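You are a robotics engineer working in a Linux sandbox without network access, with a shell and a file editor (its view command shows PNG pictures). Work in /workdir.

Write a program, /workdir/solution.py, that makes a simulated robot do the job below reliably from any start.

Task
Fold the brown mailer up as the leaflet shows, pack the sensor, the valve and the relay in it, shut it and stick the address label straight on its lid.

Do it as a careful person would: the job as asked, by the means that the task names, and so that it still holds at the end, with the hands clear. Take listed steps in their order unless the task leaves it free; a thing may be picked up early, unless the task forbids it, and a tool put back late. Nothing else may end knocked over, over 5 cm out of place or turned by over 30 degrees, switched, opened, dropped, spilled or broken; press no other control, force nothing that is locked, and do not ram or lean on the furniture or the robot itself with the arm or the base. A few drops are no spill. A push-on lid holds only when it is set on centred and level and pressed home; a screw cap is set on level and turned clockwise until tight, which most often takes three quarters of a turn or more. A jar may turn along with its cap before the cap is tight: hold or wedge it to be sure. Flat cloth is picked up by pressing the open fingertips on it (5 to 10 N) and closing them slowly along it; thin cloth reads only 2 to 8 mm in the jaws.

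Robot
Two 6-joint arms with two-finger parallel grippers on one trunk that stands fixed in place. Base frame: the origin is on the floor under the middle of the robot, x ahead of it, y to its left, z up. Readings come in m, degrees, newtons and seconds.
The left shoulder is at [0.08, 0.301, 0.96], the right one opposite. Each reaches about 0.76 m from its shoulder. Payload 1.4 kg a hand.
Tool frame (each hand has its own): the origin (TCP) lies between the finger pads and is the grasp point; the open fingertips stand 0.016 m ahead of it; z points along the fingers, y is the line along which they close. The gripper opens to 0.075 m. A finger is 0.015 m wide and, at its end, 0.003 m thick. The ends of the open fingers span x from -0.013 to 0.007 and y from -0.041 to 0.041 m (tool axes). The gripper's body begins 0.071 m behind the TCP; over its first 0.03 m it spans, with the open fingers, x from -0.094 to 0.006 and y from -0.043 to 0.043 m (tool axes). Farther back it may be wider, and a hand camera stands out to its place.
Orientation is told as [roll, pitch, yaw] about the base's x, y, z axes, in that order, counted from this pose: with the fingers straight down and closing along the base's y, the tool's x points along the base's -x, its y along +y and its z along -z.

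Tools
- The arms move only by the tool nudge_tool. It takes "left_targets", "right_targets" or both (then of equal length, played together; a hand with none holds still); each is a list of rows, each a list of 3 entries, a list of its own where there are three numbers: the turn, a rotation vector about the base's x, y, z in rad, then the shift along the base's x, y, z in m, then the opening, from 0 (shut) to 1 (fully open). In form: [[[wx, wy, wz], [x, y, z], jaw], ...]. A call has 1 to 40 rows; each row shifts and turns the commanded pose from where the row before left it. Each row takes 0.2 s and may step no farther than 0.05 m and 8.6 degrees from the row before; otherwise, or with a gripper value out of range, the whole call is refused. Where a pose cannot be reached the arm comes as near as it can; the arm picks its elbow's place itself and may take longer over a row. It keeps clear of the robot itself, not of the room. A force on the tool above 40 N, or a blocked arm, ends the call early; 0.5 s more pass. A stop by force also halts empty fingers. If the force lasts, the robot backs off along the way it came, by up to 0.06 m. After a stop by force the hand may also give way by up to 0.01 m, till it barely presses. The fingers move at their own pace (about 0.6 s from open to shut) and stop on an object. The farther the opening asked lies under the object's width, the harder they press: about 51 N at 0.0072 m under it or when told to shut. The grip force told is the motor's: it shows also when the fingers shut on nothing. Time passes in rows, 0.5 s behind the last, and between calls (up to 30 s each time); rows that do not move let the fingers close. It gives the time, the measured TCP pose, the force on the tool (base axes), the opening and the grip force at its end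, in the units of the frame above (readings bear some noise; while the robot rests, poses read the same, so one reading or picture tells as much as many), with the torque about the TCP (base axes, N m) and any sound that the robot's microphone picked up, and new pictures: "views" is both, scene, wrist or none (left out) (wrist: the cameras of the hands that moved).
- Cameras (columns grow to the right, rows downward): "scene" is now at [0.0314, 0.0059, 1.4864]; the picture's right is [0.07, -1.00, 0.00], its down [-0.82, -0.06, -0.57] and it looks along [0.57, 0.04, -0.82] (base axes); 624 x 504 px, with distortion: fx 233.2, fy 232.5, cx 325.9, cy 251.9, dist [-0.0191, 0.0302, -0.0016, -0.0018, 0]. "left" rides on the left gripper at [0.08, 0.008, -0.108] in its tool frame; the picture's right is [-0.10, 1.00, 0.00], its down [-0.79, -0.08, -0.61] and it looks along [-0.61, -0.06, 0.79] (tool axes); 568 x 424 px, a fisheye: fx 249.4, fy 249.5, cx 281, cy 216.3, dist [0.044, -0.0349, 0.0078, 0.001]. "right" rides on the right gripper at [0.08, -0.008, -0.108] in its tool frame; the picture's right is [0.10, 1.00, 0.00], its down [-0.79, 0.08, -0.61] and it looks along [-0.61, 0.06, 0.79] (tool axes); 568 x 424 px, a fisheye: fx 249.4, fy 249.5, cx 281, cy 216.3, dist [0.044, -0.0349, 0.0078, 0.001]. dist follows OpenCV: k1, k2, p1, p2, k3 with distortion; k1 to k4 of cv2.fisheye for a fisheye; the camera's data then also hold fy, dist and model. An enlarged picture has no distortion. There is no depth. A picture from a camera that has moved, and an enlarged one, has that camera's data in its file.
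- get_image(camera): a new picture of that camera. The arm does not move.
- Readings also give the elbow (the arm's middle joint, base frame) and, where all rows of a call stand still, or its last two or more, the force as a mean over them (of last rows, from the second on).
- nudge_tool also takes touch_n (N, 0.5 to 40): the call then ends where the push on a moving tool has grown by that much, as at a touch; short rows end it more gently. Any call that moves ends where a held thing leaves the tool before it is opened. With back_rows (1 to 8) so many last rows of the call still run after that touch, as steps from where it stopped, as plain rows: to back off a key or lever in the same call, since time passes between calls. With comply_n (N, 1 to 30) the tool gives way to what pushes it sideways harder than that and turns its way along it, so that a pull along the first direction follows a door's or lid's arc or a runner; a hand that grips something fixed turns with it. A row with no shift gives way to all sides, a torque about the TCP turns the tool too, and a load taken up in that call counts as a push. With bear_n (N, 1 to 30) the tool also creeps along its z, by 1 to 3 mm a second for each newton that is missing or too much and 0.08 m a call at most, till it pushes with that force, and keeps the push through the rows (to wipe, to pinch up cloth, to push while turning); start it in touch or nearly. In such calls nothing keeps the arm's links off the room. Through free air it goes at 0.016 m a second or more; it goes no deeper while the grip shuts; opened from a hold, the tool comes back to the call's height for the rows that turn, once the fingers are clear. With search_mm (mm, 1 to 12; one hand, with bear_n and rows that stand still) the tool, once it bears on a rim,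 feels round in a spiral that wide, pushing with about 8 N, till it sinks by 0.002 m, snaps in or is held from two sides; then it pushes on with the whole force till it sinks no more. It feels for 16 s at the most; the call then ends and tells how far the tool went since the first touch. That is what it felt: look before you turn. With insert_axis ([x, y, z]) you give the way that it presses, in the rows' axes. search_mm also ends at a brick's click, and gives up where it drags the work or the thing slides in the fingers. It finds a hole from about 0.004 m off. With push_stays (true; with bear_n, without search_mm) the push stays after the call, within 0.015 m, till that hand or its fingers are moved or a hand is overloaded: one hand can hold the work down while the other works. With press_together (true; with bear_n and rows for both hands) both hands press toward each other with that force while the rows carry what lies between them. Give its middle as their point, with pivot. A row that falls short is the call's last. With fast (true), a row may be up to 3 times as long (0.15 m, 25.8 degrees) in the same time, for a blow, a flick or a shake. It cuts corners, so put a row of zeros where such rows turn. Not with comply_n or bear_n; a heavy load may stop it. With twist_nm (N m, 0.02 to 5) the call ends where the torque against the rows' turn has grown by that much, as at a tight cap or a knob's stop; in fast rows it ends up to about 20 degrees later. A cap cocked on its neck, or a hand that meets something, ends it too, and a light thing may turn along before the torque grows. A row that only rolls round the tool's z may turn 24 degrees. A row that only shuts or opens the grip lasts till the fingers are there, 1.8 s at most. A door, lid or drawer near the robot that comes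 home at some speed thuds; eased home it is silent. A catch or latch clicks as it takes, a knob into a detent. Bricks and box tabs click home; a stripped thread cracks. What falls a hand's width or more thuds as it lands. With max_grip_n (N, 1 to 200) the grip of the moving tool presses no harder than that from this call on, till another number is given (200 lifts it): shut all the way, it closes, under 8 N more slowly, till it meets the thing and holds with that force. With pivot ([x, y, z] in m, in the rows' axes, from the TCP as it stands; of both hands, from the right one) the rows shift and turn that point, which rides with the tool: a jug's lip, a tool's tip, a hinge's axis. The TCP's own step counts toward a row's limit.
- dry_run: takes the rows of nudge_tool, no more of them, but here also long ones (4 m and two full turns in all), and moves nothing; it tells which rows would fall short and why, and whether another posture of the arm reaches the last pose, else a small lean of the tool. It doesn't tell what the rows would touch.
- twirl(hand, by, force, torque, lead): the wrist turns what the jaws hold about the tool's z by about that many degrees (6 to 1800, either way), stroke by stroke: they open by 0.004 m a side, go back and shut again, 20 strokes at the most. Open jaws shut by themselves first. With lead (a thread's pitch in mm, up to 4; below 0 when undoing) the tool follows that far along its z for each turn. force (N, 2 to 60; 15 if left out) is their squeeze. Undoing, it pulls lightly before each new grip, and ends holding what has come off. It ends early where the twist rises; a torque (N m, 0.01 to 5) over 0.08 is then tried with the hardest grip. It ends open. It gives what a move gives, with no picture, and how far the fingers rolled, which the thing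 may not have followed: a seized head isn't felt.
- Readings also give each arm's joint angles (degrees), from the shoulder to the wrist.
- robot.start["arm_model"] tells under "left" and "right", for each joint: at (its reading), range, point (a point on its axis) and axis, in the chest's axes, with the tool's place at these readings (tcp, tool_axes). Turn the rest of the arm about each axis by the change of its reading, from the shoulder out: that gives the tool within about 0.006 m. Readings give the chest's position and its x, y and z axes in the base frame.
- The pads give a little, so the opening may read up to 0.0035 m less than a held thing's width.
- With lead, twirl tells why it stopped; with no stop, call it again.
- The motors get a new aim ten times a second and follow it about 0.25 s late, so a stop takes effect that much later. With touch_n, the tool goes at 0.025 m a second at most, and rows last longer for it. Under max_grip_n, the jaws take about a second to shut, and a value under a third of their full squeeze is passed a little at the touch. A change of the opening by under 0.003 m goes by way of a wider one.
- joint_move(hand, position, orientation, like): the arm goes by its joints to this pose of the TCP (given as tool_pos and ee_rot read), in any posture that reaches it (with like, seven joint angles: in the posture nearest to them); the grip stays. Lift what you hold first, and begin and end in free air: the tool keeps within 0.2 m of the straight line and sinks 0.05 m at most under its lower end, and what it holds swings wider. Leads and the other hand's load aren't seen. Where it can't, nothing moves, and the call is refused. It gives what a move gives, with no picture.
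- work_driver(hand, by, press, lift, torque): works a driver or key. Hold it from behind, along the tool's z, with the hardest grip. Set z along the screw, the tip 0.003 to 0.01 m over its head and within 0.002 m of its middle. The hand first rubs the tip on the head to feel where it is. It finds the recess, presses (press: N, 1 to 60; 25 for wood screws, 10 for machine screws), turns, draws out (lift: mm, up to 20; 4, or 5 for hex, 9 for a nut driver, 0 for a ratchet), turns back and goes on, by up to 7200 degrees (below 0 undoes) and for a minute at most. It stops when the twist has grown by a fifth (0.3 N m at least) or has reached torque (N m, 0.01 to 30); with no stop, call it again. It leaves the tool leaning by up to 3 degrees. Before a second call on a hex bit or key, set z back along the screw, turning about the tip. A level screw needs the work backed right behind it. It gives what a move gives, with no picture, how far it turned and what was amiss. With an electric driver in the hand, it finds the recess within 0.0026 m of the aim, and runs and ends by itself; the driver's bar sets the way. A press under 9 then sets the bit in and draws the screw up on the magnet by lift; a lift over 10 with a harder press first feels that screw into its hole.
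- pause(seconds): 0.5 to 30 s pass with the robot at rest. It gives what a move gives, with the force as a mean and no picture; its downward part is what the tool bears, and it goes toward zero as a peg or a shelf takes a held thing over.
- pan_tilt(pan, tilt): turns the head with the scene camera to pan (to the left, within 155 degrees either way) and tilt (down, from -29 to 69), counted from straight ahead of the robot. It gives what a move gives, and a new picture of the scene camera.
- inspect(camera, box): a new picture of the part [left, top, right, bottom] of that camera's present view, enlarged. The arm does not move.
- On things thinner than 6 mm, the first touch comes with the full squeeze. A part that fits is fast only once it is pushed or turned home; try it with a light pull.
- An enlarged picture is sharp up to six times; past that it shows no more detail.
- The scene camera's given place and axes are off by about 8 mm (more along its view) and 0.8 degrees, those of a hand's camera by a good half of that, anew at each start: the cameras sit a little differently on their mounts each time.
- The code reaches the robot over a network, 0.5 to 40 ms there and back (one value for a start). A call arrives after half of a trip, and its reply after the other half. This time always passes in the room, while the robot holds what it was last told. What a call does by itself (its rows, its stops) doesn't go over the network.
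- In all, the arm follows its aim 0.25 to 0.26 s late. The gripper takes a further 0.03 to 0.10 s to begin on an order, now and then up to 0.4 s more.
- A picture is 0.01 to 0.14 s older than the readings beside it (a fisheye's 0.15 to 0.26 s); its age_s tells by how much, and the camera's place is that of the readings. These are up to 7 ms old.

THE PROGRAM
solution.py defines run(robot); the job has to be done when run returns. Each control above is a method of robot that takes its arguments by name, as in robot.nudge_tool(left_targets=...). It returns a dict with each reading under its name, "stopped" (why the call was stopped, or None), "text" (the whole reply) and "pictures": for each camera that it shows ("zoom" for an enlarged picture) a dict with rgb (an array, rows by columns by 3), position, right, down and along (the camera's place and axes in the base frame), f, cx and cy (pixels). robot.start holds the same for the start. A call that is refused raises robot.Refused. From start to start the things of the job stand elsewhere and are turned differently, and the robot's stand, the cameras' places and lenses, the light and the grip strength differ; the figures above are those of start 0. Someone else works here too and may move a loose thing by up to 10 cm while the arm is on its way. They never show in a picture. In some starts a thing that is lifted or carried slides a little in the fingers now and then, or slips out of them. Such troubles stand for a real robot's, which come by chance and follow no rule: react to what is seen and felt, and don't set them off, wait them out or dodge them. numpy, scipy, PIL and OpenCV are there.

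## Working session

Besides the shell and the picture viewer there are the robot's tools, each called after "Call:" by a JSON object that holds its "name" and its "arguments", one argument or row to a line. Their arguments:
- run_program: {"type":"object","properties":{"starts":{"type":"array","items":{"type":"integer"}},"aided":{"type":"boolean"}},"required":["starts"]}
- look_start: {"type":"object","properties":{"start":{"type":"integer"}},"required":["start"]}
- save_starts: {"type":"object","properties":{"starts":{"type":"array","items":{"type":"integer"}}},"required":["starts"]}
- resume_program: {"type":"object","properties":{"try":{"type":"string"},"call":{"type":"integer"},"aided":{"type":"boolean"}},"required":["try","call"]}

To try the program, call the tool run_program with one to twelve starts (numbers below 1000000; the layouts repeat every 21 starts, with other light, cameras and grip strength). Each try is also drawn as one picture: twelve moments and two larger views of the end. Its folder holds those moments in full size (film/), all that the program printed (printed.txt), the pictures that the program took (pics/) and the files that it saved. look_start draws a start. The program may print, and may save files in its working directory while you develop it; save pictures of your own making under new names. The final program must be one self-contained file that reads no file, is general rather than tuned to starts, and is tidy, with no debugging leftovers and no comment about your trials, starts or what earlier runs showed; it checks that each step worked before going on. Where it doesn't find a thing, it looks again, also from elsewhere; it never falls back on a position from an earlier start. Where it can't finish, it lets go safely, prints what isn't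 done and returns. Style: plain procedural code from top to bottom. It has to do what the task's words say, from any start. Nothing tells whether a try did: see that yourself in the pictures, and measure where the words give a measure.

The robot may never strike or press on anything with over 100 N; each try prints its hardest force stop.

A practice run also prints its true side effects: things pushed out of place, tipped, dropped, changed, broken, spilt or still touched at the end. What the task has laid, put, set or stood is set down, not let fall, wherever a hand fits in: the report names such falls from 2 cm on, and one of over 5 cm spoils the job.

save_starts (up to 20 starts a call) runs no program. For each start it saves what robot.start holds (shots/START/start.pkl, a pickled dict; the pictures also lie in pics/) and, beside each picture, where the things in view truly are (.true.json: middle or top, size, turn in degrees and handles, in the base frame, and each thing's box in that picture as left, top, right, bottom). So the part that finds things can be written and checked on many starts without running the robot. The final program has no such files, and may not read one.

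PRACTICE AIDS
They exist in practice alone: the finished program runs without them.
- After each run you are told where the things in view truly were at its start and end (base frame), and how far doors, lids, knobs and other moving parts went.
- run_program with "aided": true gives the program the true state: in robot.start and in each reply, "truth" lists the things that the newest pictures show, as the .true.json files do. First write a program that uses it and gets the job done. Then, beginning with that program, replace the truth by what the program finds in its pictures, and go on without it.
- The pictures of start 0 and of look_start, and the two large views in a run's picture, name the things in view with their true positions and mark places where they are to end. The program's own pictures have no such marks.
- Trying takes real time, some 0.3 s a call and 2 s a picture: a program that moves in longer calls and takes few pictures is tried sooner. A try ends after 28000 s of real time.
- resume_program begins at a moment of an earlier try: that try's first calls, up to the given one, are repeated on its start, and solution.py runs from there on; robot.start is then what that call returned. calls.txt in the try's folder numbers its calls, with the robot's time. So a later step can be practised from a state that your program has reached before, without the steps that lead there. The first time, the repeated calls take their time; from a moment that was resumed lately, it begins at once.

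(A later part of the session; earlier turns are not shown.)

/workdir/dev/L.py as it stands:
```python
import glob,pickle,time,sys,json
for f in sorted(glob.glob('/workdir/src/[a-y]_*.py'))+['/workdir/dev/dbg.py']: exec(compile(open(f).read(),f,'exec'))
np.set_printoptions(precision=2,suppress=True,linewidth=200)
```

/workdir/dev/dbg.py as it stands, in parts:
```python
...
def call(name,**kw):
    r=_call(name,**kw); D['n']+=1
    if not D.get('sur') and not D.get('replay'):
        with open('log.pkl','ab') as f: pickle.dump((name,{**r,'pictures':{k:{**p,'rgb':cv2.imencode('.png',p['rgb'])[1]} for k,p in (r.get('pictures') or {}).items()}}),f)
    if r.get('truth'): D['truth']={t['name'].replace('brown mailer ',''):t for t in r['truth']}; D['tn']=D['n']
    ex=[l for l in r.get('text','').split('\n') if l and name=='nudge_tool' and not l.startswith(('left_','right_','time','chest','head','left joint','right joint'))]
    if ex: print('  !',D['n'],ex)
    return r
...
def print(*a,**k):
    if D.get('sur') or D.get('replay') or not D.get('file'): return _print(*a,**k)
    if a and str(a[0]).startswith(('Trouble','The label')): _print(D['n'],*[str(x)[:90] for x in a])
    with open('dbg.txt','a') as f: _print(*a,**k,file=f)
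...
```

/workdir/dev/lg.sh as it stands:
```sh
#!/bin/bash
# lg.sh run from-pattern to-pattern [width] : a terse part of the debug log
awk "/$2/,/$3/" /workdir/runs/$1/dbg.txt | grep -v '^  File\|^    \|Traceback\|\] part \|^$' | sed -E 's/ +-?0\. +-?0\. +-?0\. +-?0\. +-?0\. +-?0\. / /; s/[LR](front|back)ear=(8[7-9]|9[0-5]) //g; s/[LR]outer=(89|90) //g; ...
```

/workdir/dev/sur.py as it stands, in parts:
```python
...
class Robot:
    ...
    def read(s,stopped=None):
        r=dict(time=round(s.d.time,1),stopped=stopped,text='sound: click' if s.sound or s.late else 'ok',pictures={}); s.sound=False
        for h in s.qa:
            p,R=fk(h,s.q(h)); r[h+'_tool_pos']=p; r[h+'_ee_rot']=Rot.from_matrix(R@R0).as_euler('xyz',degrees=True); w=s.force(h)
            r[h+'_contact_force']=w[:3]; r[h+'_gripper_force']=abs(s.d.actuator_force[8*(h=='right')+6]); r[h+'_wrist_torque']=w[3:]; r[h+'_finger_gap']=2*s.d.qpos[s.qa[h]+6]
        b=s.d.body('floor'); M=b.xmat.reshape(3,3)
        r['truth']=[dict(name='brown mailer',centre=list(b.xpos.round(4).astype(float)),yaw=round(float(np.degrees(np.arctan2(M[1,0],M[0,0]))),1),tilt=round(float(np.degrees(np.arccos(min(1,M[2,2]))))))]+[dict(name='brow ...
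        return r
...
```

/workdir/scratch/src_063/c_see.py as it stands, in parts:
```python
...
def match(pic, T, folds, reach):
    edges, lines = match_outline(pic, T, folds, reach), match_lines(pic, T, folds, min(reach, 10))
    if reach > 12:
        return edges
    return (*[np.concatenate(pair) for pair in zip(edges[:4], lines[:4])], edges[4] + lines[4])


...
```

View /workdir/scratch/m.png

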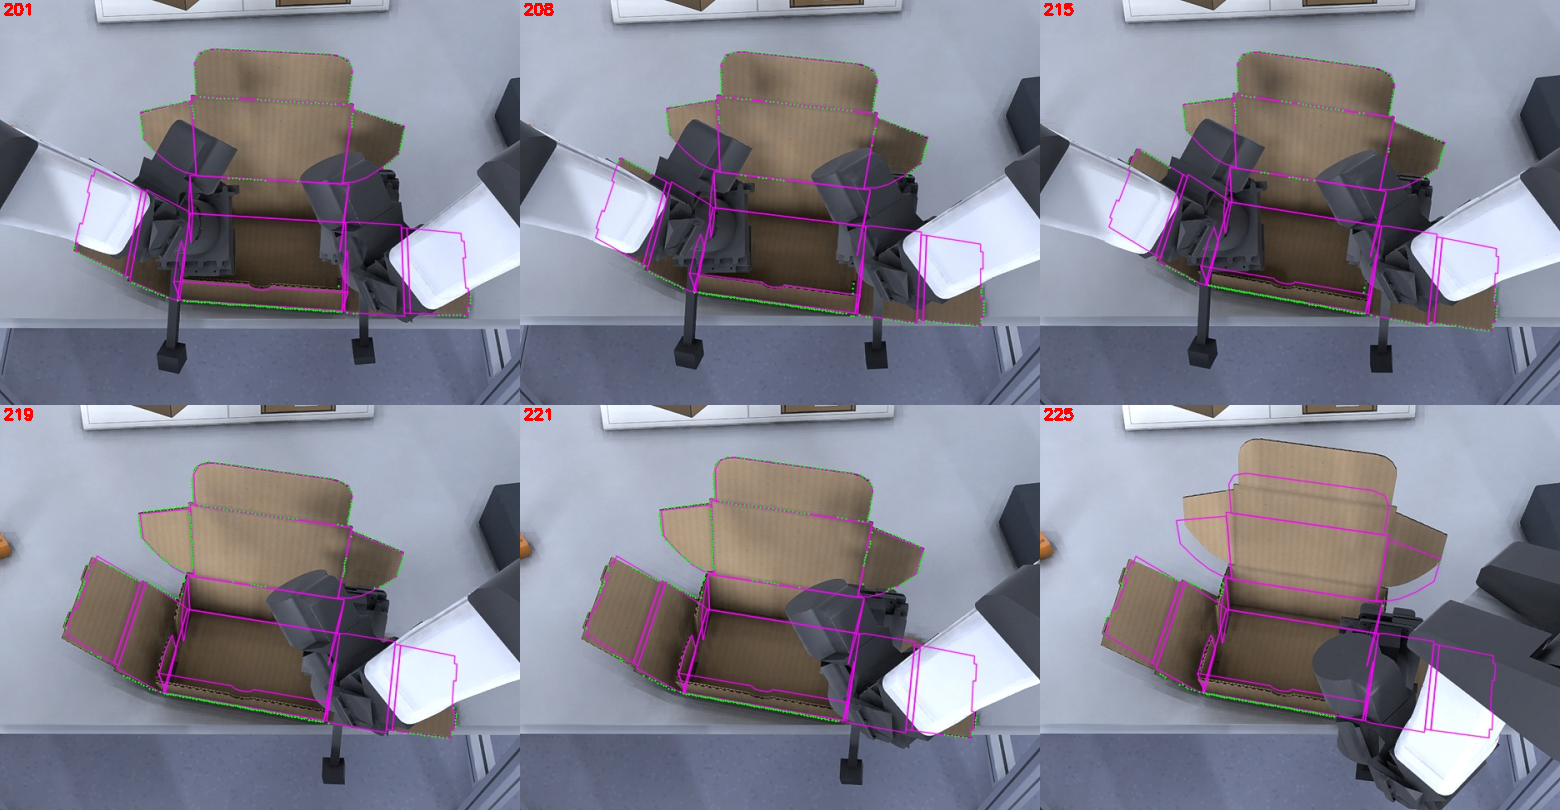

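```bash
cd /workdir; head -c 600 runs/064_start10/calls.txt; echo; ls runs/064_start10 | grep -v "^o\|^ck"; dev/lg.sh 064_start6 'CHECKPOINT 01' 'Trouble' 150 | sed 's/|.*//' | head -40
```

```text
1 3.8 s nudge_tool
2 4.9 s pan_tilt
3 5.1 s inspect
4 8.9 s nudge_tool
5 9.9 s pause
6 10.0 s get_image
7 13.4 s nudge_tool
8 14.5 s pause
9 14.5 s get_image
10 19.7 s nudge_tool
11 20.7 s pause
12 20.8 s get_image
13 24.2 s nudge_tool
14 25.2 s pause
15 25.3 s get_image
16 29.0 s nudge_tool
17 33.0 s nudge_tool
18 34.0 s pause
19 34.1 s get_image
20 37.4 s nudge_tool
21 38.4 s pause
22 38.5 s get_image
23 43.6 s nudge_tool
24 44.6 s pause
25 44.7 s get_image
26 48.2 s nudge_tool
27 49.2 s pause
28 49.3 s get_image
29 53.2 s nudge_tool
30 55.0 s pause
31 55.0 s get_image
32 55.1 s inspect
33 5
calls.txt
dbg.txt
film
film.png
log.pkl
pics
printed.txt
solution.py
CHECKPOINT 01 call 33 t 50.0
 done: finding the things
[33] route [[ 414.4 -100.7 49.7]
 [ 400. -90. 49.7]
 [ 400. -90. -90. ]
 [ 430. -90. -90. ]] 
[33] carry valve left 10 -72 
[36] seen (array([59.3, -0.5]), 3) 
[38] carry valve left 10 -72 
[41] seen (array([57.5, 0.4]), 3) 
[43] carry valve left 10 -72 
[46] seen (array([57.9, 0.3]), 3) 
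[51] grip l at [286.9 170.7 11.2] miss [-1.4 0.4 -0.3] rot [-0.2 0.2 -0.2] F [ 0.7 -0.6 0.7] gap 0.0 grip 42
[55] carry valve left 10 -72 
[58] seen (array([58.9, -0.3]), 3) 
[60] carry valve left 10 -72 
[63] seen (array([59.6, -0.2]), 3) 
[65] carry valve left 10 -72 
[68] seen (array([59.6, -0.1]), 3) 
[73] grip l at [286.1 171.2 10.8] miss [-2. 1. -0.7] rot [-0. 0.3 -0.2] F [-1.6 0.8 1.6] gap 0.0 grip 42
[77] carry valve left 10 -72 
[80] seen (array([59.1, -0.5]), 3) 
[82] carry valve left 10 -72 
[85] seen (array([58.9, -0.2]), 3) 
[87] carry valve left 10 -72 
[90] seen (array([58.1, -0.2]), 3) 
[95] grip l at [287. 170.1 11.5] miss [-0.1 -1. 0. ] rot [-0.1 0.2 -0.3] F [0. 0.4 0.9] gap 0.0 grip 40
[99] carry valve left 10 -72 
[102] seen (array([59.3, -0.3]), 3) 
[104] carry valve left 10 -72 
[107] seen (array([57.7, 0.4]), 3) 
[109] carry valve left 10 -72 
[112] seen (array([57.7, 1.9]), 3) 
[117] grip l at [286.7 171.5 11.8] miss [-0.4 0.3 0.3] rot [ 0.1 0.3 -0.2] F [-0.3 1.3 1. ] gap 0.0 grip 42
[121] carry valve left 10 -72 
[124] seen (array([59.1, 0. ]), 3) 
[126] carry valve left 10 -72 
[129] seen (array([59.1, 1.2]), 3) 
[131] carry valve left 10 -72 
[134] seen (array([58.7, 0.9]), 3) 
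```

```bash
cd /workdir; dev/lg.sh 064_start13 'CHECKPOINT 11' 'ZZZ' 230 | grep -v "steer\|seen\|carry\|done:" | head -80
```

```text
CHECKPOINT 11 call 247 t 490.0
[253] grip l at [-367.5 99.5 10.9] miss [-2.8 -5. -0.6] rot [-0.8 0.4 0. ] F [ 0.9 -0.9 4.5] gap 26.4 grip 58
[259] down l at [-51.4 1.2 21.5] miss [-2.4 -0.8 3.2] rot [-0.6 1. -0.3] F [ 1.8 -1.5 5.8] gap 26.4 grip 58
[265] look [-0. 0. 0.] {'lid': 1} 0.75 | Rwalltop=89 Rinner=90 Lwalltop=88 box[ 0. -5. 1.] y1 t0
[266] packed valve True (array([-54.5, 11.4]), -93) [('v', [-55.0, 8.0, 12.0], -92, 0)] | Rwalltop=89 Rinner=90 Lwalltop=88 box[ 0. -5. 1.] y1 t0
CHECKPOINT 12 call 266 t 517.0
 ! 271 ['stops so far: 1, the hardest at 40 N', 'stopped in row 6 (left hand): the force on the tool passed its limit at 40 N (the readings are from after the stop); ']
 ! 272 ['stops so far: 1, the hardest at 40 N']
 ! 273 ['stops so far: 1, the hardest at 40 N']
[273] grip l at [-268.9 91.3 11.4] miss [-0.8 -2.7 -0.1] rot [-0.5 0.3 0.4] F [-0.5 -0.5 2. ] gap 27.0 grip 58
 ! 274 ['stops so far: 1, the hardest at 40 N']
 ! 275 ['stops so far: 1, the hardest at 40 N']
 ! 276 ['stops so far: 1, the hardest at 40 N']
 ! 277 ['stops so far: 1, the hardest at 40 N']
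 ! 278 ['stops so far: 1, the hardest at 40 N']
 ! 279 ['stops so far: 1, the hardest at 40 N']
 ! 280 ['stops so far: 1, the hardest at 40 N']
[280] down l at [53.5 4.5 22.8] miss [4.5 2.5 4.5] rot [ 0.6 -1. 0. ] F [-2.6 -1.7 0.9] gap 27.0 grip 58
 ! 281 ['stops so far: 1, the hardest at 40 N']
 ! 282 ['stops so far: 1, the hardest at 40 N']
 ! 283 ['stops so far: 1, the hardest at 40 N']
 ! 284 ['stops so far: 1, the hardest at 40 N']
 ! 285 ['stops so far: 1, the hardest at 40 N']
[286] look [-0.2 0.2 0. ] {'lid': 1} 0.75 | Rwalltop=89 Rinner=90 Lwalltop=88 box[-1. -5. 1.] y1 t0
[287] packed relay True (array([57.5, 12.2]), 87) [('v', [-54.0, 8.0, 12.0], -92, 0), ('r', [58.0, 13.0, 13.0], 88, 0)] | Rwalltop=89 Rinner=90 Lwalltop=88 box[-1. -5. 1.] y1 t0
CHECKPOINT 13 call 287 t 547.4
 ! 289 ['stops so far: 1, the hardest at 40 N']
 ! 292 ['stops so far: 1, the hardest at 40 N']
 ! 293 ['stops so far: 1, the hardest at 40 N']
[293] grip l at [-402. 17.8 10.6] miss [ 0. -3.1 -0.9] rot [-0.5 0.3 -0.3] F [-0.1 -0.5 3.8] gap 41.5 grip 58
 ! 294 ['stops so far: 1, the hardest at 40 N']
 ! 295 ['stops so far: 1, the hardest at 40 N']
 ! 296 ['stops so far: 1, the hardest at 40 N']
 ! 297 ['stops so far: 1, the hardest at 40 N']
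 ! 298 ['stops so far: 1, the hardest at 40 N']
 ! 299 ['stops so far: 1, the hardest at 40 N']
 ! 300 ['stops so far: 1, the hardest at 40 N']
[300] down l at [-1.9 3.3 17. ] miss [-1.9 1.3 2.5] rot [ 0.2 -0.1 0.5] F [-0.2 -1.1 4.4] gap 41.5 grip 58
 ! 301 ['stops so far: 1, the hardest at 40 N']
 ! 302 ['stops so far: 1, the hardest at 40 N']
 ! 303 ['stops so far: 1, the hardest at 40 N']
 ! 304 ['stops so far: 1, the hardest at 40 N']
 ! 305 ['stops so far: 1, the hardest at 40 N']
[306] look [-0. -0. -0.] {'lid': 1} 0.76 | Rwalltop=89 Rinner=90 Lwalltop=88 box[-1. -5. 1.] y1 t0
[307] packed sensor True (array([0.1, 9.5]), -90) [('v', [-54.0, 8.0, 12.0], -92, 0), ('r', [58.0, 14.0, 13.0], 88, 0), ('s', [0.0, 14.0, 11.0], 88, 0)] | Rwalltop=89 Rinner=90 Lwalltop=88 box[-1. -5. 1.] y1 t0
CHECKPOINT 14 call 307 t 576.6
CHECKPOINT 15 call 307 t 576.6
 ! 308 ['stops so far: 1, the hardest at 40 N']
 ! 309 ['stops so far: 1, the hardest at 40 N']
 ! 310 ['stops so far: 1, the hardest at 40 N']
 ! 311 ['stops so far: 1, the hardest at 40 N']
[311] pinch l at [-114.2 63.7 136.3] miss [ 0.2 1.8 -0.5] rot [ 0.1 -0.3 0.3] F [ 0.6 -0.1 2.9] gap 1.8 grip 58
[311] pinch r at [113.3 60.2 137.2] miss [-1.1 -1.6 0.5] rot [-0.4 0.4 -0. ] F [0.4 0.5 1.2] gap 2.2 grip 58
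 ! 312 ['stops so far: 1, the hardest at 40 N']
 ! 313 ['stops so far: 1, the hardest at 40 N']
 ! 314 ['stops so far: 1, the hardest at 40 N']
 ! 315 ['stops so far: 1, the hardest at 40 N']
 ! 316 ['stops so far: 1, the hardest at 40 N']
[317] look [1.1 2.6 0.3] {'lid': 2, 'wingL': 54, 'wingR': 57} 0.75 | Rwalltop=89 Rlidwing=56 Rinner=90 Llidwing=53 Lwalltop=88 box[ 0. -2. 1.] y1 t0
CHECKPOINT 16 call 317 t 601.3
 ! 318 ['stops so far: 1, the hardest at 40 N']
 ! 319 ['stops so far: 1, the hardest at 40 N']
 ! 320 ['stops so far: 1, the hardest at 40 N']
 ! 321 ['stops so far: 1, the hardest at 40 N']
 ! 322 ['stops so far: 1, the hardest at 40 N']
 ! 323 ['stops so far: 1, the hardest at 40 N']
 ! 324 ['stops so far: 1, the hardest at 40 N']
 ! 325 ['stops so far: 1, the hardest at 40 N']
[325] flat l at [-51.9 67.3 133.4] miss [-1.1 -0.2 5.2] rot [-0.6 -1.5 -1.6] F [ 1.7 -4.5 1.6] gap 6.3 grip 29
 ! 326 ['stops so far: 1, the hardest at 40 N']
 ! 327 ['stops so far: 1, the hardest at 40 N']
 ! 328 ['stops so far: 1, the hardest at 40 N']
 ! 329 ['stops so far: 1, the hardest at 40 N']
[330] look [-0.2 -1.2 -0.4] {'lid': 1, 'wingL': 93} 0.74 | Rwalltop=89 Rlidwing=56 Rinner=90 Lwalltop=88 Llidwing=91 box[-1. -7. 1.] y0 t0
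CHECKPOINT 17 call 330 t 628.8
 ! 331 ['stops so far: 1, the hardest at 40 N']
 ! 332 ['stops so far: 1, the hardest at 40 N']
 ! 333 ['stops so far: 1, the hardest at 40 N']
 ! 334 ['stops so far: 1, the hardest at 40 N']
 ! 335 ['stops so far: 1, the hardest at 40 N']
```

```bash
cd /workdir; sed -i "s/'chest','head','left joint','right joint'))\]/'chest','head','left joint','right joint','stops so far'))]/" dev/dbg.py; sed -i "s/| grep -v '^  File/| grep -v \"stops so far[^,]*, the hardest at [0-9]* N'\\\\]\" | grep -v '^  File/" dev/lg.sh; cat dev/lg.sh; dev/lg.sh 064_start13 'CHECKPOINT 17' 'ZZZ' 200 | grep -v "seen\|carry\|done:" | sed 's/Rwalltop=89//; s/Rinner=90//; s/Lwalltop=88//' | head -70; grep "part " runs/064_start6/dbg.txt | head -12 | cut -c1-60; cat scratch/lg.py
```

```text
#!/bin/bash
# lg.sh run from-pattern to-pattern [width] : a terse part of the debug log
awk "/$2/,/$3/" /workdir/runs/$1/dbg.txt | grep -v "stops so far[^,]*, the hardest at [0-9]* N'\]" | grep -v '^  File\|^    \|Traceback\|\] part \|^$' | sed -E 's/ +-?0\. +-?0\. +-?0\. +-?0\. +-?0\. +-?0\. / /; s/[LR](front|back)ear=(8[7-9]|9[0-5]) //g; s/[LR]outer=(89|90) //g; s/the commanded pose is now the measured one//; s/ +/ /g' | cut -c1-${4:-170}
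CHECKPOINT 17 call 330 t 628.8
[333] steer [-3.2 -6.3 -4.1] [0. 0. 0.] | Rlidwing=69 front=90 Linner=91    box[ 0. -8. 1.] y-0 t0
[334] steer [-3.4 -1.6 1.3] [1.9 3.8 2.5] | Rlidwing=84 front=90 Linner=91   lid=-1 box[ 0. -8. 1.] y-0 t0
[335] steer [-3.2 -0.4 1.4] [4. 4.7 1.7] | Rlidwing=103 front=90 Linner=91   lid=-1 box[ 0. -8. 1.] y-0 t0
[336] steer [-0.6 0.6 1.3] [5.9 5. 0.8] | Rlidwing=118 front=90 Linner=91  lid=-2  box[ 0. -8. 1.] y-0 t0
[337] steer [-2.8 -4.4 1.4] [6.3 4.6 0. ] | Rlidwing=133 front=90 lid=-3 Linner=91   box[ 0. -8. 1.] y-0 t0
[338] flat r at [ 54.4 65.4 129.9] miss [ 3.6 -3. 1.8] rot [-2.6 0.7 0.5] F [-2.4 -5. 1. ] gap 5.6 grip 58
[343] look [ 1.3 -3.5 -0.6] {'lid': 0, 'wingR': 94} 0.74 |  Rlidwing=93   Llidwing=91 box[ 1. -8. 1.] y-0 t0
CHECKPOINT 18 call 343 t 656.2
[352] pinch l at [-37.6 75.6 211.3] miss [ 0.4 -2.7 -2. ] rot [-1. -0.2 0.4] F [-1.3 -0.2 4.2] gap 1.9 grip 58
[353] turned -26 l at [-42.6 89. 170.7] miss [-4.6 7.5 1.3] rot [-0.1 -0.3 1.9] F [ 0.1 -3. 3.7] gap 2.0 grip 57
[354] turned |  tuckflap=118 Llidwing=88  lid=-23 Rlidwing=93 front=90 box[-1. -4. 1.] y0 t0
[358] tipped l at [-59.6 -20.4 118.5] miss [ -1.6 -9.7 -15. ] rot [-4. 1.4 -0.6] F [-0.4 1.7 1.8] gap 0.0 grip 44
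[362] look [-6.9 -9.1 0.3] {'back': 85, 'lid': 32, 'tuck': 56} 0.82 | Rlidwing=93   Llidwing=88  tuckflap=57 box[ -7. -14. 1.] y0 t0
CHECKPOINT 19 call 362 t 700.6
[372] steer [ -1. -8.5 -10.2] [1.3 3.4 0.4] |  Rlidwing=93 tuckflap=58 lid=38  Llidwing=88 front=90 box[-1. -5. 1.] y0 t0
[373] steer [-0.8 -4.3 -4.7] [1.9 9.9 4.1] |  Rlidwing=93 tuckflap=67 lid=40  Llidwing=88 front=90 box[-1. -5. 1.] y0 t0
[374] steer [-2.2 -3.6 -4.7] [ 2.4 13. 6.1] |  Rlidwing=93 tuckflap=83 lid=44  Llidwing=88 front=90 box[-1. -5. 1.] y0 t0
[375] steer [-2.4 -6.6 -8.8] [ 3.7 15.8 8.1] | Rlidwing=93  tuckflap=99 lid=51  front=90 Llidwing=88 box[-1. -5. 1.] y0 t0
[376] steer [ -2.3 -10.7 -13.2] [ 5.2 20.8 12.1] |  Rlidwing=93 tuckflap=108 lid=60  front=90 Llidwing=88 box[-1. -5. 1.] y0 t0
[377] steer [ 0.3 9.5 -1.4] [ 6.5 28.4 18.7] | tuckflap=139  lid=51 Rlidwing=93  Llidwing=88 front=90 box[-1. -5. 1.] y0 t0
[378] l at [25.2 -1.6 89.2] miss [ 0.2 16.9 -0.5] rot [-1.4 1.8 0.5] F [ 0.8 -2.6 3.6] gap 26.1 grip 3
[379] swing | tuckflap=150  lid=72 Rlidwing=93  front=90 back=85 box[ 0. -1. 1.] y-2 t0
[380] l at [ 19.9 -17.3 70. ] miss [ -5.1 -5.6 -14.1] rot [-1.4 2.2 0.5] F [-0.8 -2.4 2.1] gap 65.3 grip 0
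[381] let go |  tuckflap=84 front=90 Rlidwing=93  lid=96 box[1. 4. 1.] y-4 t0
[382] pressed l at [ 25.4 -14.8 64.2] miss [ 0.4 -1.1 -4.2] rot [-0.6 0.2 -0.1] F [-1.7 -2.2 11.9] gap 65.5 grip 0
[383] pressed |  front=90 tuckflap=82  Rlidwing=93 lid=97 box[1. 4. 1.] y-4 t0
[387] lid 67.0 |  Llidwing=89 Linner=91 lid=70 tuckflap=98 front=90 back=85 box[1. 4. 1.] y-4 t0
[389] look left [ 1. 9.3 -3.4] [-0.6 0.1 1.8 -0.4 0.2 0. ] 0.82 |  Llidwing=89 Linner=91 lid=70 tuckflap=98 front=90 back=85 box[1. 4. 1.] y-4 t0
[391] look [ 0.3 0.2 -1.2] {} 0.78 |  Rlidwing=93   Llidwing=89 box[ 0. -5. 1.] y-1 t0
<run_path>.Failed: the lid does not stay shut
 |  Rlidwing=93   Llidwing=89 box[ 0. -5. 1.] y1 t0
Trouble: the lid does not stay shut
[394] look [ 0.1 -0. -0.1] {'lid': 70} 0.79 |  Rlidwing=93   tuckflap=98 box[ 0. -5. 1.] y1 t0
[397] lid 70.0 |  Llidwing=89 Linner=91 lid=70 tuckflap=98 back=85 front=90 box[ 0. -5. 1.] y1 t0
[399] look left [ 0.1 -1.9 -0.4] [ 0.1 -0. 0.6 -0.1 -0.1 0.2] 0.74 |  Llidwing=89 Linner=91 lid=70 tuckflap=98 back=85 front=90 box[ 0. -5. 1.] y1 t0
[401] look [-0.1 1.6 0.3] {} 0.56 |  Rlidwing=93   Llidwing=89 box[ 0. -3. 1.] y1 t0
[410] steer [-1.1 1.9 -0.8] [ 1. 1.6 -0. ] | tuckflap=97  Rlidwing=93 lid=75  front=90 Llidwing=89 box[ 0. -5. 1.] y1 t0
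[411] steer [-3.5 2.5 -3. ] [1.6 1.6 0. ] | tuckflap=99  Rlidwing=93 lid=78  front=90 Llidwing=89 box[ 0. -5. 1.] y1 t0
[412] steer [-4.8 2.7 -7.3] [3.7 2. 1.1] | tuckflap=106  lid=82 Rlidwing=93  front=90 Llidwing=89 box[ 0. -5. 1.] y1 t0
[413] steer [ -5.2 1.8 -10.3] [6.6 3.2 4.4] | tuckflap=112  lid=84 Rlidwing=93 front=90  Llidwing=89 box[ 0. -5. 1.] y1 t0
[414] steer [-3.5 2.6 -9.7] [9.7 5.1 9.4] | tuckflap=124  lid=84 Rlidwing=93  front=90 Llidwing=89 box[ 0. -5. 1.] y1 t0
[415] steer [ -3.4 2.5 -10.4] [11.8 6.9 14. ] | tuckflap=133  lid=84 Rlidwing=93  front=90 back=84 box[ 0. -5. 1.] y1 t0
[416] l at [ 22.3 -16.5 73. ] miss [-2.7 3.7 -9.3] rot [-4. 4. 2.5] F [-2.1 -3.8 -2.1] gap 35.2 grip 2
[417] swing | tuckflap=134  lid=84 Rlidwing=93  front=90 back=84 box[ 0. -5. 1.] y1 t0
[418] l at [ 19.8 -21.8 67.5] miss [ -5.2 -10.1 -16.5] rot [-2.6 2.6 0.7] F [-0.8 -3. 2.1] gap 66.4 grip 0
[419] let go |  tuckflap=82 front=88  Rlidwing=93 lid=97  box[ 0. -5. 1.] y1 t0
[420] pressed l at [ 25.5 -17.3 62.8] miss [ 0.5 -3.6 -5.7] rot [-1.4 0.5 -0.2] F [ 0.1 -3.1 11.4] gap 66.2 grip 0
[421] pressed |  tuckflap=81 front=88  Rlidwing=93 lid=98  box[ 0. -5. 1.] y1 t0
[425] lid 70.0 | Llidwing=89  Linner=92 lid=69 tuckflap=96 front=88 back=84 box[ 0. -5. 1.] y1 t0
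[427] look left [-2.4 -0.3 -0.2] [ 0. -0.2 0.7 -0.2 -0.1 0.1] 0.73 | Llidwing=89  Linner=92 lid=69 tuckflap=96 front=88 back=84 box[ 0. -5. 1.] y1 t0
[429] look [2.1 0.4 0.1] {} 0.55 |  Rlidwing=93 Rinner=91  Llidwing=89 box[ 3. -5. 1.] y1 t0
<run_path>.Failed: the lid does not stay shut
 |  Rlidwing=93 Rinner=91  Llidwing=89 box[ 0. -5. 1.] y1 t0
Trouble: the lid does not stay shut
[432] look [0.2 0. 0. ] {'lid': 68} 0.55 |  Rlidwing=93 Rinner=91  Llidwing=89 box[ 0. -5. 1.] y1 t0
[435] lid 70.0 | Llidwing=89  Linner=92 lid=69 tuckflap=96 back=84 front=88 box[ 0. -5. 1.] y1 t0
[437] look left [ 1. -0.4 0.1] [0.8 1.5 6. 0.4 0. 0.4] 0.81 | Llidwing=89  Linner=92 lid=69 tuckflap=96 back=84 front=88 box[ 0. -5. 1.] y1 t0
[439] look [-1.1 0.6 -0.1] {} 0.81 |  Rlidwing=93 Rinner=91  Llidwing=89 box[-1. -5. 1.] y1 t0
[448] steer [-1.4 -0.4 -5.1] [ 1.6 1.5 -0.1] | tuckflap=95  Rlidwing=93 lid=77 Rinner=91 front=88 Llidwing=89 box[ 0. -5. 1.] y1 t0
[449] steer [-3.7 -0.6 -7.8] [2.4 2.7 2.6] | tuckflap=95  Rlidwing=93 lid=80 Rinner=91 front=88 Llidwing=89 box[ 0. -5. 1.] y1 t0
[450] steer [-4.8 1.4 -8.2] [4.6 4.4 6.7] | tuckflap=104  lid=81 Rlidwing=93 Rinner=91 front=88 Llidwing=89 box[ 0. -5. 1.] y1 t0
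[451] steer [-5.1 4. -7.6] [ 7.6 6.1 10.6] | tuckflap=118  lid=80 Rlidwing=93 Rinner=91 front=88 Llidwing=89 box[ 0. -5. 1.] y1 t0
[452] steer [-4.2 4.1 -7.6] [10.6 7.4 13.5] | tuckflap=130  lid=80 Rlidwing=93 Rinner=91 front=88 Llidwing=89 box[ 0. -5. 1.] y1 t0
[453] steer [ -3.7 2.9 -10.6] [13.1 8.6 16.5] | tuckflap=131  lid=81 Rlidwing=93 Rinner=91 front=88 back=84 box[ 0. -5. 1.] y1 t0
[454] l at [ 22.3 -12.4 83.8] miss [-2.7 7.1 -2. ] rot [-3. 3.8 2.6] F [-1.4 -3. -1.4] gap 35.1 grip 2
[455] swing | tuckflap=136 lid=75  Rlidwing=93 Rinner=91 front=88 Llidwing=89 box[ 0. -5. 1.] y-0 t0
[456] l at [ 19.9 -23.6 67. ] miss [ -5.1 -11.9 -17. ] rot [-3.4 2.7 0.3] F [-0.1 -2.3 0.8] gap 66.4 grip 0
[457] let go |  tuckflap=82 front=87 Rinner=91 Rlidwing=93 lid=97 box[-1. -5. 1.] y1 t0
[458] pressed l at [ 26.2 -15.3 62.8] miss [ 1.2 -1.6 -5.7] rot [-1.2 0.5 -0.3] F [-1. -2.7 10.9] gap 65.8 grip 0
[33] part valve 0.35 304 161 39 |  box[ 8. -2.  1.] y1 t0
[33] part valve 0.64 498 207 288 |  box[ 8. -2.  1.] y1 t0
[33] part valve 0.6 535 182 183 |  box[ 8. -2.  1.] y1 t0
[33] part relay 0.61 580 229 186 |  box[ 8. -2.  1.] y1 t0
[33] part sensor 0.68 360 192 279 |  box[ 8. -2.  1.] y1 t0
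[36] part valve 0.35 412 245 219 |  box[ 8. -2.  1.] y1 t0
[36] part valve 0.68 516 150 111 |  box[ 8. -2.  1.] y1 t0
[36] part valve 0.53 538 186 192 |  box[ 8. -2.  1.] y1 t0
[36] part valve 0.6 477 174 12 |  box[ 8. -2.  1.] y1 t0
[38] part valve 0.36 327 137 54 |  box[ 8. -2.  1.] y1 t0
[38] part valve 0.64 498 206 288 |  box[ 8. -2.  1.] y1 t0
[38] part valve 0.6 535 180 183 |  box[ 8. -2.  1.] y1 t0
exec(open('/workdir/dev/L.py').read())
def load(run):
    L=[]
    with open(f'/workdir/runs/{run}/log.pkl','rb') as f:
        while True:
            try: L.append(pickle.load(f))
            except EOFError: break
    return L
def state(run,ck):
    S.update(pickle.loads(zlib.decompress(base64.b64decode(open(f'/workdir/runs/{run}/ck_{ck}.txt').read()))))
def pics(run):
    out=[]
    for n,r in load(run):
        for k,p in r.get('pictures',{}).items():
            p=dict(p); p['rgb']=cv2.imdecode(p['rgb'],1); p['truth']={t['name']:t for t in r.get('truth') or []}; p['key']=k; out.append(p)
    return out
def bright(im,q=93): return np.clip(im*(225/np.percentile(im,q)),0,255).astype('u1')
```

```bash
cd /workdir; cat > dev/lid.py <<'E'
exec(open('/workdir/scratch/lg.py').read())
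import re
for d in sorted(glob.glob('runs/0[6-9][0-9]_*')):
    if len(sys.argv)>1 and not any(d[5:].startswith(a) for a in sys.argv[1:]): continue
    try: t=open(d+'/dbg.txt').read()
    except: continue
    if 'pressed l at' not in t and 'swing' not in t: continue
    mt=0; out=[]; w={}
    for l in t.split('\n'):
        v={k:int(x) for k,x in re.findall(r'(\w+)=(-?\d+)',l)}
        mt=max(mt,v.get('tuckflap',0))
        if 'lid' not in v or v['lid']<40:
            for k in ('Llidwing','Rlidwing'):
                if k in v: w[k]=v[k]
        if re.match(r'\[\d+\] (pressed \||lid )',l): out.append('%s lid%s back%s tuck%s(max %d) front%s'%(l.split()[1][0],v.get('lid'),v.get('back'),v.get('tuckflap'),mt,v.get('front')))
    print(d[5:],list(w.values()),' ; '.join(out[:5]))
E
python3 dev/lid.py
```

```text
060_start8 [] 
061_start8 [90, 91] p lid101 back84 tuck-67(max 7) front88
062_start1 [89, 91] p lid98 backNone tuck80(max 113) front84
062_start10 [] 
062_start11 [91, 91] p lid98 backNone tuck81(max 119) front84
062_start12 [90, 91] p lid93 backNone tuck27(max 112) front91
062_start3 [91, 92] p lid89 backNone tuck38(max 115) front91
062_start5 [] 
062_start7 [91, 92] p lid98 back84 tuck81(max 118) front84
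062_start9 [92, 92] p lid98 backNone tuck80(max 116) front87
064_start0 [89, 92] p lid98 backNone tuck81(max 113) front84 ; l lid98 back84 tuck81(max 113) front84 ; l lid98 back84 tuck80(max 113) front84
064_start12 [89, 92] p lid98 backNone tuck81(max 114) front84 ; l lid98 back84 tuck81(max 114) front84 ; l lid98 back84 tuck81(max 114) front84
064_start13 [89, 93] p lid97 backNone tuck82(max 150) front90 ; l lid70 back85 tuck98(max 150) front90 ; l lid70 back85 tuck98(max 150) front90 ; p lid98 backNone tuck81(max 150) front88 ; l lid69 back84 tuck96(max 150) front88
064_start14 [89, 91] p lid96 backNone tuck83(max 138) front90 ; l lid86 back86 tuck92(max 138) front90 ; l lid86 back86 tuck92(max 138) front90 ; p lid96 backNone tuck83(max 138) front90 ; l lid89 back86 tuck90(max 138) front90
064_start15 [] 
064_start2 [91, 91] p lid97 back85 tuck82(max 137) front91 ; l lid95 back85 tuck84(max 137) front91 ; l lid93 back84 tuck86(max 137) front91 ; l lid93 back84 tuck86(max 137) front91 ; l lid96 back84 tuck84(max 137) front91
064_start3 [91, 91] p lid97 backNone tuck82(max 137) front90 ; l lid85 back85 tuck92(max 137) front90 ; l lid85 back85 tuck92(max 137) front90 ; p lid98 backNone tuck82(max 137) front90 ; l lid88 back85 tuck90(max 137) front90
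064_start4 [90, 89] 
064_start5 [91, 92] p lid95 backNone tuck84(max 137) front89 ; l lid92 back87 tuck87(max 137) front89 ; l lid95 back87 tuck85(max 137) front89
064_start7 [90, 91] p lid97 back86 tuck82(max 137) front91 ; l lid89 back86 tuck90(max 137) front91 ; l lid93 back86 tuck87(max 137) front91
```

```bash
cd /workdir; for s in 0 12 14 7; do echo == $s; dev/lg.sh 064_start$s 'CHECKPOINT 18' 'CHECKPOINT 20' 170 | grep -v "seen\|carry\|done:\|CHECK\|pinch" | sed -E 's/[LR](walltop|inner)=[0-9]+//g; s/ +/ /g' | head -22; done
```

```text
== 0
[320] turned -32 l at [-40.5 97.9 175.4] miss [-2.5 5.8 8.1] rot [ 1.1 -0.7 2. ] F [ 2. -2.2 3.5] gap 2.0 grip 51
[321] turned | tuckflap=113 Llidwing=86 lid=-23 Rlidwing=92 front=91 box[8. 1. 1.] y-1 t0
[325] tipped l at [-58.6 -19.1 120.5] miss [ -0.6 -8.4 -13. ] rot [-3.2 0.7 -0.5] F [-0.6 1.9 2.7] gap 0.0 grip 38
[329] look [ -6.3 -10.6 2.1] {'back': 85, 'lid': 32, 'tuck': 56} 0.83 | Llidwing=88 Rlidwing=92 box[ 2. -10. 1.] y2 t0
[338] steer [ 0.3 -6.8 -7.8] [1. 0.6 1.3] | Rlidwing=92 tuckflap=54 lid=39 Llidwing=88 front=91 box[ 9. -0. 1.] y0 t0
[339] steer [-2.6 -7.3 -6.7] [0.9 5.6 4.3] | Rlidwing=92 tuckflap=62 lid=44 Llidwing=88 front=91 box[ 9. -0. 1.] y0 t0
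[340] steer [-3.3 -5.5 -6.2] [ 2.4 10.5 7.4] | Rlidwing=92 tuckflap=75 lid=49 Llidwing=88 front=91 box[ 9. -0. 1.] y0 t0
[341] steer [ -3.3 -7.6 -10.7] [ 4.4 14.5 10.3] | Rlidwing=92 tuckflap=91 lid=56 front=91 Llidwing=88 box[ 9. -0. 1.] y0 t0
[342] steer [ -2.6 -10.3 -10.2] [ 6.3 20.4 15. ] | Rlidwing=92 tuckflap=103 lid=60 front=91 Llidwing=88 box[ 9. -0. 1.] y0 t0
[343] steer [ -1.7 -9.5 -11.6] [ 7.9 26.9 20.7] | tuckflap=112 Rlidwing=92 lid=71 front=91 Llidwing=88 box[ 9. -0. 1.] y0 t0
[344] l at [ 24.2 -21. 74. ] miss [ -0.8 -2.6 -15.7] rot [-10.4 3.8 -2.3] F [-2. -6.2 5.1] gap 35.9 grip 3
[345] swing | tuckflap=112 lid=90 Rlidwing=92 front=91 Llidwing=89 box[ 9. -0. 1.] y0 t0
[346] l at [ 19.9 -21.7 70.3] miss [ -5.1 -10. -13.7] rot [-2. 1.8 0.1] F [-0.2 -1.8 2.2] gap 66.0 grip 0
[347] let go | front=84 tuckflap=81 Rlidwing=92 lid=98 box[ 6. -3. 1.] y1 t0
[348] pressed l at [ 27.1 -18.6 66.4] miss [ 2.1 -4.8 -2. ] rot [-1.2 -0.6 -0.8] F [-2. -2.4 12.4] gap 65.8 grip 0
[349] pressed | tuckflap=81 front=84 Rlidwing=92 lid=98 box[ 6. -3. 1.] y1 t0
[353] lid 85.0 | Llidwing=89 lid=98 tuckflap=81 back=84 front=84 box[ 6. -3. 1.] y1 t0
[355] look left [-1. -0.6 0.5] [ 1. -1.5 -6.1 -0.8 1.6 -1.4] 0.93 | Llidwing=89 lid=98 tuckflap=81 back=84 front=84 box[ 6. -3. 1.] y1 t0
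[357] look [-1. -1.3 1. ] {} 0.81 | Llidwing=89 box[ 7. -3. 1.] y1 t0
== 12
[369] turned -30 l at [-39.1 94.5 171.6] miss [-1.1 5.8 3.4] rot [-0.3 -1.5 1.7] F [ 2.4 -2.9 2.8] gap 1.8 grip 59
[370] turned | tuckflap=114 Llidwing=89 lid=-22 Rlidwing=92 front=90 box[ 0. -2. 1.] y-1 t0
[374] tipped l at [-61.4 -18. 122.5] miss [ -3.4 -7.3 -11. ] rot [-3.7 1.2 -0.3] F [0. 2.4 2.6] gap 0.3 grip 45
[378] look [ -8.4 -12.3 0.4] {'back': 85, 'lid': 31, 'tuck': 56} 0.87 | Rlidwing=92 Llidwing=88 box[ -8. -15. 1.] y0 t0
[387] steer [-2.4 -8.3 -8.5] [ 1.9 0.6 -1.4] | Rlidwing=92 tuckflap=55 lid=39 Llidwing=88 front=90 box[ 1. -2. 1.] y-0 t0
[388] steer [-2.3 -6.8 -5.9] [3.4 6.6 2. ] | Rlidwing=92 tuckflap=63 lid=43 Llidwing=88 front=90 box[ 1. -2. 1.] y-0 t0
[389] steer [-3.2 -5.3 -6.6] [ 4.8 11.1 4.9] | Rlidwing=92 tuckflap=79 lid=47 Llidwing=88 front=90 box[ 1. -2. 1.] y-0 t0
[390] steer [-2.8 -7.6 -8.4] [ 6.7 15. 7.8] | Rlidwing=92 tuckflap=93 lid=54 front=90 Llidwing=88 box[ 1. -2. 1.] y-0 t0
[391] steer [ -2.3 -10. -10.3] [ 8.4 20.3 11.9] | Rlidwing=92 tuckflap=106 lid=60 front=90 Llidwing=88 box[ 1. -2. 1.] y-0 t0
[392] steer [ -1. -10.3 -11.4] [ 9.8 26.8 17.6] | tuckflap=114 Rlidwing=92 lid=71 front=90 Llidwing=88 box[ 1. -2. 1.] y-0 t0
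[393] l at [ 25.2 -22. 73.1] miss [ 0.2 -3.5 -16.6] rot [-9.5 4.3 -2.8] F [ 0.6 -4.3 2.2] gap 35.2 grip 2
[394] swing | tuckflap=113 lid=89 Rlidwing=92 front=90 Llidwing=89 box[ 1. -2. 1.] y-1 t0
[395] l at [ 17.9 -21.7 68.8] miss [ -7.1 -10. -15.2] rot [-2.4 2.2 0.2] F [-1.2 -1.9 3.7] gap 65.8 grip 0
[396] let go | front=84 tuckflap=81 Rlidwing=92 lid=98 box[-0. -2. 1.] y-0 t0
[397] pressed l at [ 24.7 -20.8 64.6] miss [-0.3 -7.1 -3.9] rot [-1.8 0.2 -0.8] F [-2.1 -3.2 13.3] gap 65.4 grip 0
[398] pressed | tuckflap=81 front=84 Rlidwing=92 lid=98 box[-0. -2. 1.] y-0 t0
[402] lid 85.0 | Llidwing=89 lid=98 tuckflap=81 front=84 back=84 box[-0. -2. 1.] y-0 t0
[404] look left [-3.2 3.9 0. ] [-0.2 -0.2 -1. -0. 0.2 -0.2] 0.92 | Llidwing=89 lid=98 tuckflap=81 front=84 back=84 box[-0. -2. 1.] y-0 t0
[406] look [ 2.7 -4.6 0.2] {} 0.81 | Rlidwing=92 box[ 3. -6. 1.] y-0 t0
== 14
[368] turned -30 l at [-39.6 92.2 172.7] miss [-1.6 3.4 4.6] rot [-0.1 -0.9 0.6] F [-0.6 -2.9 2.6] gap 2.1 grip 51
[369] turned | tuckflap=114 Llidwing=88 lid=-23 Rlidwing=92 front=91 box[-1. 3. 1.] y-1 t0
[373] tipped l at [-62.5 -21.8 120. ] miss [ -4.5 -11.1 -13.5] rot [-3.7 0.9 -0.4] F [0.5 3.5 1.6] gap 0.1 grip 37
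[377] look [ -8.1 -12.4 0.9] {'back': 85, 'lid': 31, 'tuck': 56} 0.84 | Rlidwing=92 Llidwing=88 box[ -9. -10. 1.] y1 t0
[386] steer [-2.2 -9.7 -9.2] [ 1.5 4.4 -1.2] | Rlidwing=92 tuckflap=56 lid=38 Llidwing=88 front=91 box[-1. 2. 1.] y-0 t0
[387] steer [-2.7 -5.7 -4.7] [ 2.8 11.2 2.7] | Rlidwing=92 tuckflap=67 lid=41 Llidwing=88 front=91 box[-1. 2. 1.] y-0 t0
[388] steer [-4. -6.3 -6.1] [ 4.4 14.9 5.1] | Rlidwing=92 tuckflap=82 lid=46 Llidwing=88 front=91 box[-1. 2. 1.] y-0 t0
[389] steer [-3.8 -8.8 -9.6] [ 6.8 19.1 8.1] | Rlidwing=92 tuckflap=97 lid=53 front=91 Llidwing=88 box[-1. 2. 1.] y-0 t0
[390] steer [ -3.5 -10.9 -11.7] [ 9. 25.2 12.9] | tuckflap=111 Rlidwing=92 lid=59 front=91 Llidwing=88 box[-1. 2. 1.] y-1 t0
[391] steer [-0.5 3.3 -3.9] [11.2 32.4 19.2] | tuckflap=134 lid=57 Rlidwing=92 front=91 Llidwing=88 box[-1. 2. 1.] y-1 t0
[392] l at [25.8 -5.5 87.3] miss [ 0.8 12.9 -2.4] rot [-4.4 2.8 -0.3] F [-1.6 -5.6 7.1] gap 35.0 grip 2
[393] swing | tuckflap=138 lid=73 Rlidwing=92 front=91 back=84 box[-1. 4. 1.] y-2 t0
[394] l at [ 17.2 -21.2 68.8] miss [ -7.8 -9.5 -15.2] rot [-2.2 2.5 0.8] F [-0.9 -1.7 2.5] gap 66.3 grip 0
[395] let go | front=90 tuckflap=83 Rlidwing=92 lid=96 box[-1. 6. 1.] y-3 t0
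[396] pressed l at [ 24.9 -17.9 65. ] miss [-0.1 -4.1 -3.4] rot [-1. 0.2 -0.2] F [-0.7 -2.7 12.3] gap 66.1 grip 0
[397] pressed | front=90 tuckflap=83 Rlidwing=92 lid=96 box[-1. 6. 1.] y-3 t0
[401] lid 82.0 | Llidwing=89 lid=86 tuckflap=92 front=90 back=86 box[-1. 6. 1.] y-3 t0
[403] look left [-1.9 4.8 -2.5] [-0.3 -0.1 0.4 -0.2 0. 0.1] 0.83 | Llidwing=89 lid=86 tuckflap=92 front=90 back=86 box[-1. 6. 1.] y-3 t0
[405] look [ 1.8 0.2 -0.2] {} 0.82 | Rlidwing=92 box[1. 2. 1.] y-1 t0
<run_path>.Failed: the lid does not stay shut
 | Rlidwing=92 box[-1. 1. 1.] y-0 t0
Trouble: the lid does not stay shut
== 7
[342] turned -28 l at [-40.5 89. 171.7] miss [-2.5 4.1 2.8] rot [-0.7 -1.5 1.9] F [-0.7 -2.6 3.1] gap 1.9 grip 59
[343] turned | tuckflap=117 Llidwing=90 lid=-26 Rlidwing=92 front=91 box[-1. -4. 1.] y-0 t0
[347] tipped l at [-60.1 -22.6 117.4] miss [ -2.1 -11.9 -16.1] rot [-3.8 1.7 -0.3] F [-1.5 0.3 3.5] gap 0.0 grip 46
[351] look [ -8.7 -12.3 -0.7] {'back': 85, 'lid': 32, 'tuck': 56} 0.84 | Rlidwing=91 Llidwing=90 box[-10. -17. 1.] y-0 t0
[360] steer [-0.7 -7.4 -8.8] [2.1 1.6 1.6] | Rlidwing=91 tuckflap=57 lid=37 Llidwing=90 front=91 box[-1. -4. 1.] y0 t0
[361] steer [-1. -5.9 -5. ] [2.6 7.3 4.9] | Rlidwing=91 tuckflap=64 lid=41 Llidwing=90 front=91 box[-1. -4. 1.] y0 t0
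[362] steer [-1.9 -4.6 -4.6] [ 3.1 11.2 7.4] | Rlidwing=91 tuckflap=82 lid=44 Llidwing=90 front=91 box[-1. -4. 1.] y0 t0
[363] steer [-2.9 -5.7 -6.2] [ 4.3 14.3 9.6] | Rlidwing=91 tuckflap=96 lid=51 front=91 Llidwing=90 box[-1. -4. 1.] y0 t0
[364] steer [-2.6 -6.9 -9.8] [ 6. 18.2 12.7] | tuckflap=105 Rlidwing=91 lid=62 front=91 Llidwing=90 box[-1. -4. 1.] y0 t0
[365] steer [-0.5 8.8 0.3] [ 7.6 23.5 17.3] | tuckflap=133 lid=48 Rlidwing=91 Llidwing=90 front=91 box[-1. -3. 1.] y0 t0
[366] l at [24.8 -4.1 88.3] miss [-0.2 14.4 -1.3] rot [-2.1 2. 1.7] F [-1.8 -4.7 5.3] gap 37.9 grip 1
[367] swing | tuckflap=137 lid=71 Rlidwing=91 front=91 back=84 box[ 1. -0. 1.] y-2 t0
[368] l at [ 21.5 -22. 69.7] miss [ -3.5 -10.4 -14.4] rot [-2.4 2.3 0.1] F [-0.7 -2.4 2.2] gap 65.6 grip 0
[369] let go | tuckflap=83 front=91 Rlidwing=91 lid=96 box[1. 2. 1.] y-4 t0
[370] pressed l at [ 28.2 -15.5 66.4] miss [ 3.2 -1.7 -2.1] rot [-0.4 -0.2 -0.1] F [-1.3 -2.1 13.1] gap 65.4 grip 0
[371] pressed | Rlidwing=91 front=91 tuckflap=82 lid=97 back=86 box[1. 2. 1.] y-4 t0
[375] lid 88.0 | Llidwing=90 lid=89 tuckflap=90 front=91 back=86 box[1. 2. 1.] y-4 t0
[377] look left [ 0.3 3.7 -1.7] [-5.8 0.5 5.4 -0. -0. 2.1] 0.88 | Llidwing=90 lid=89 tuckflap=90 front=91 back=86 box[1. 2. 1.] y-4 t0
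[379] look [ 1.6 2.3 -1.8] {} 0.82 | Rlidwing=91 box[ 0. -2. 1.] y-2 t0
```

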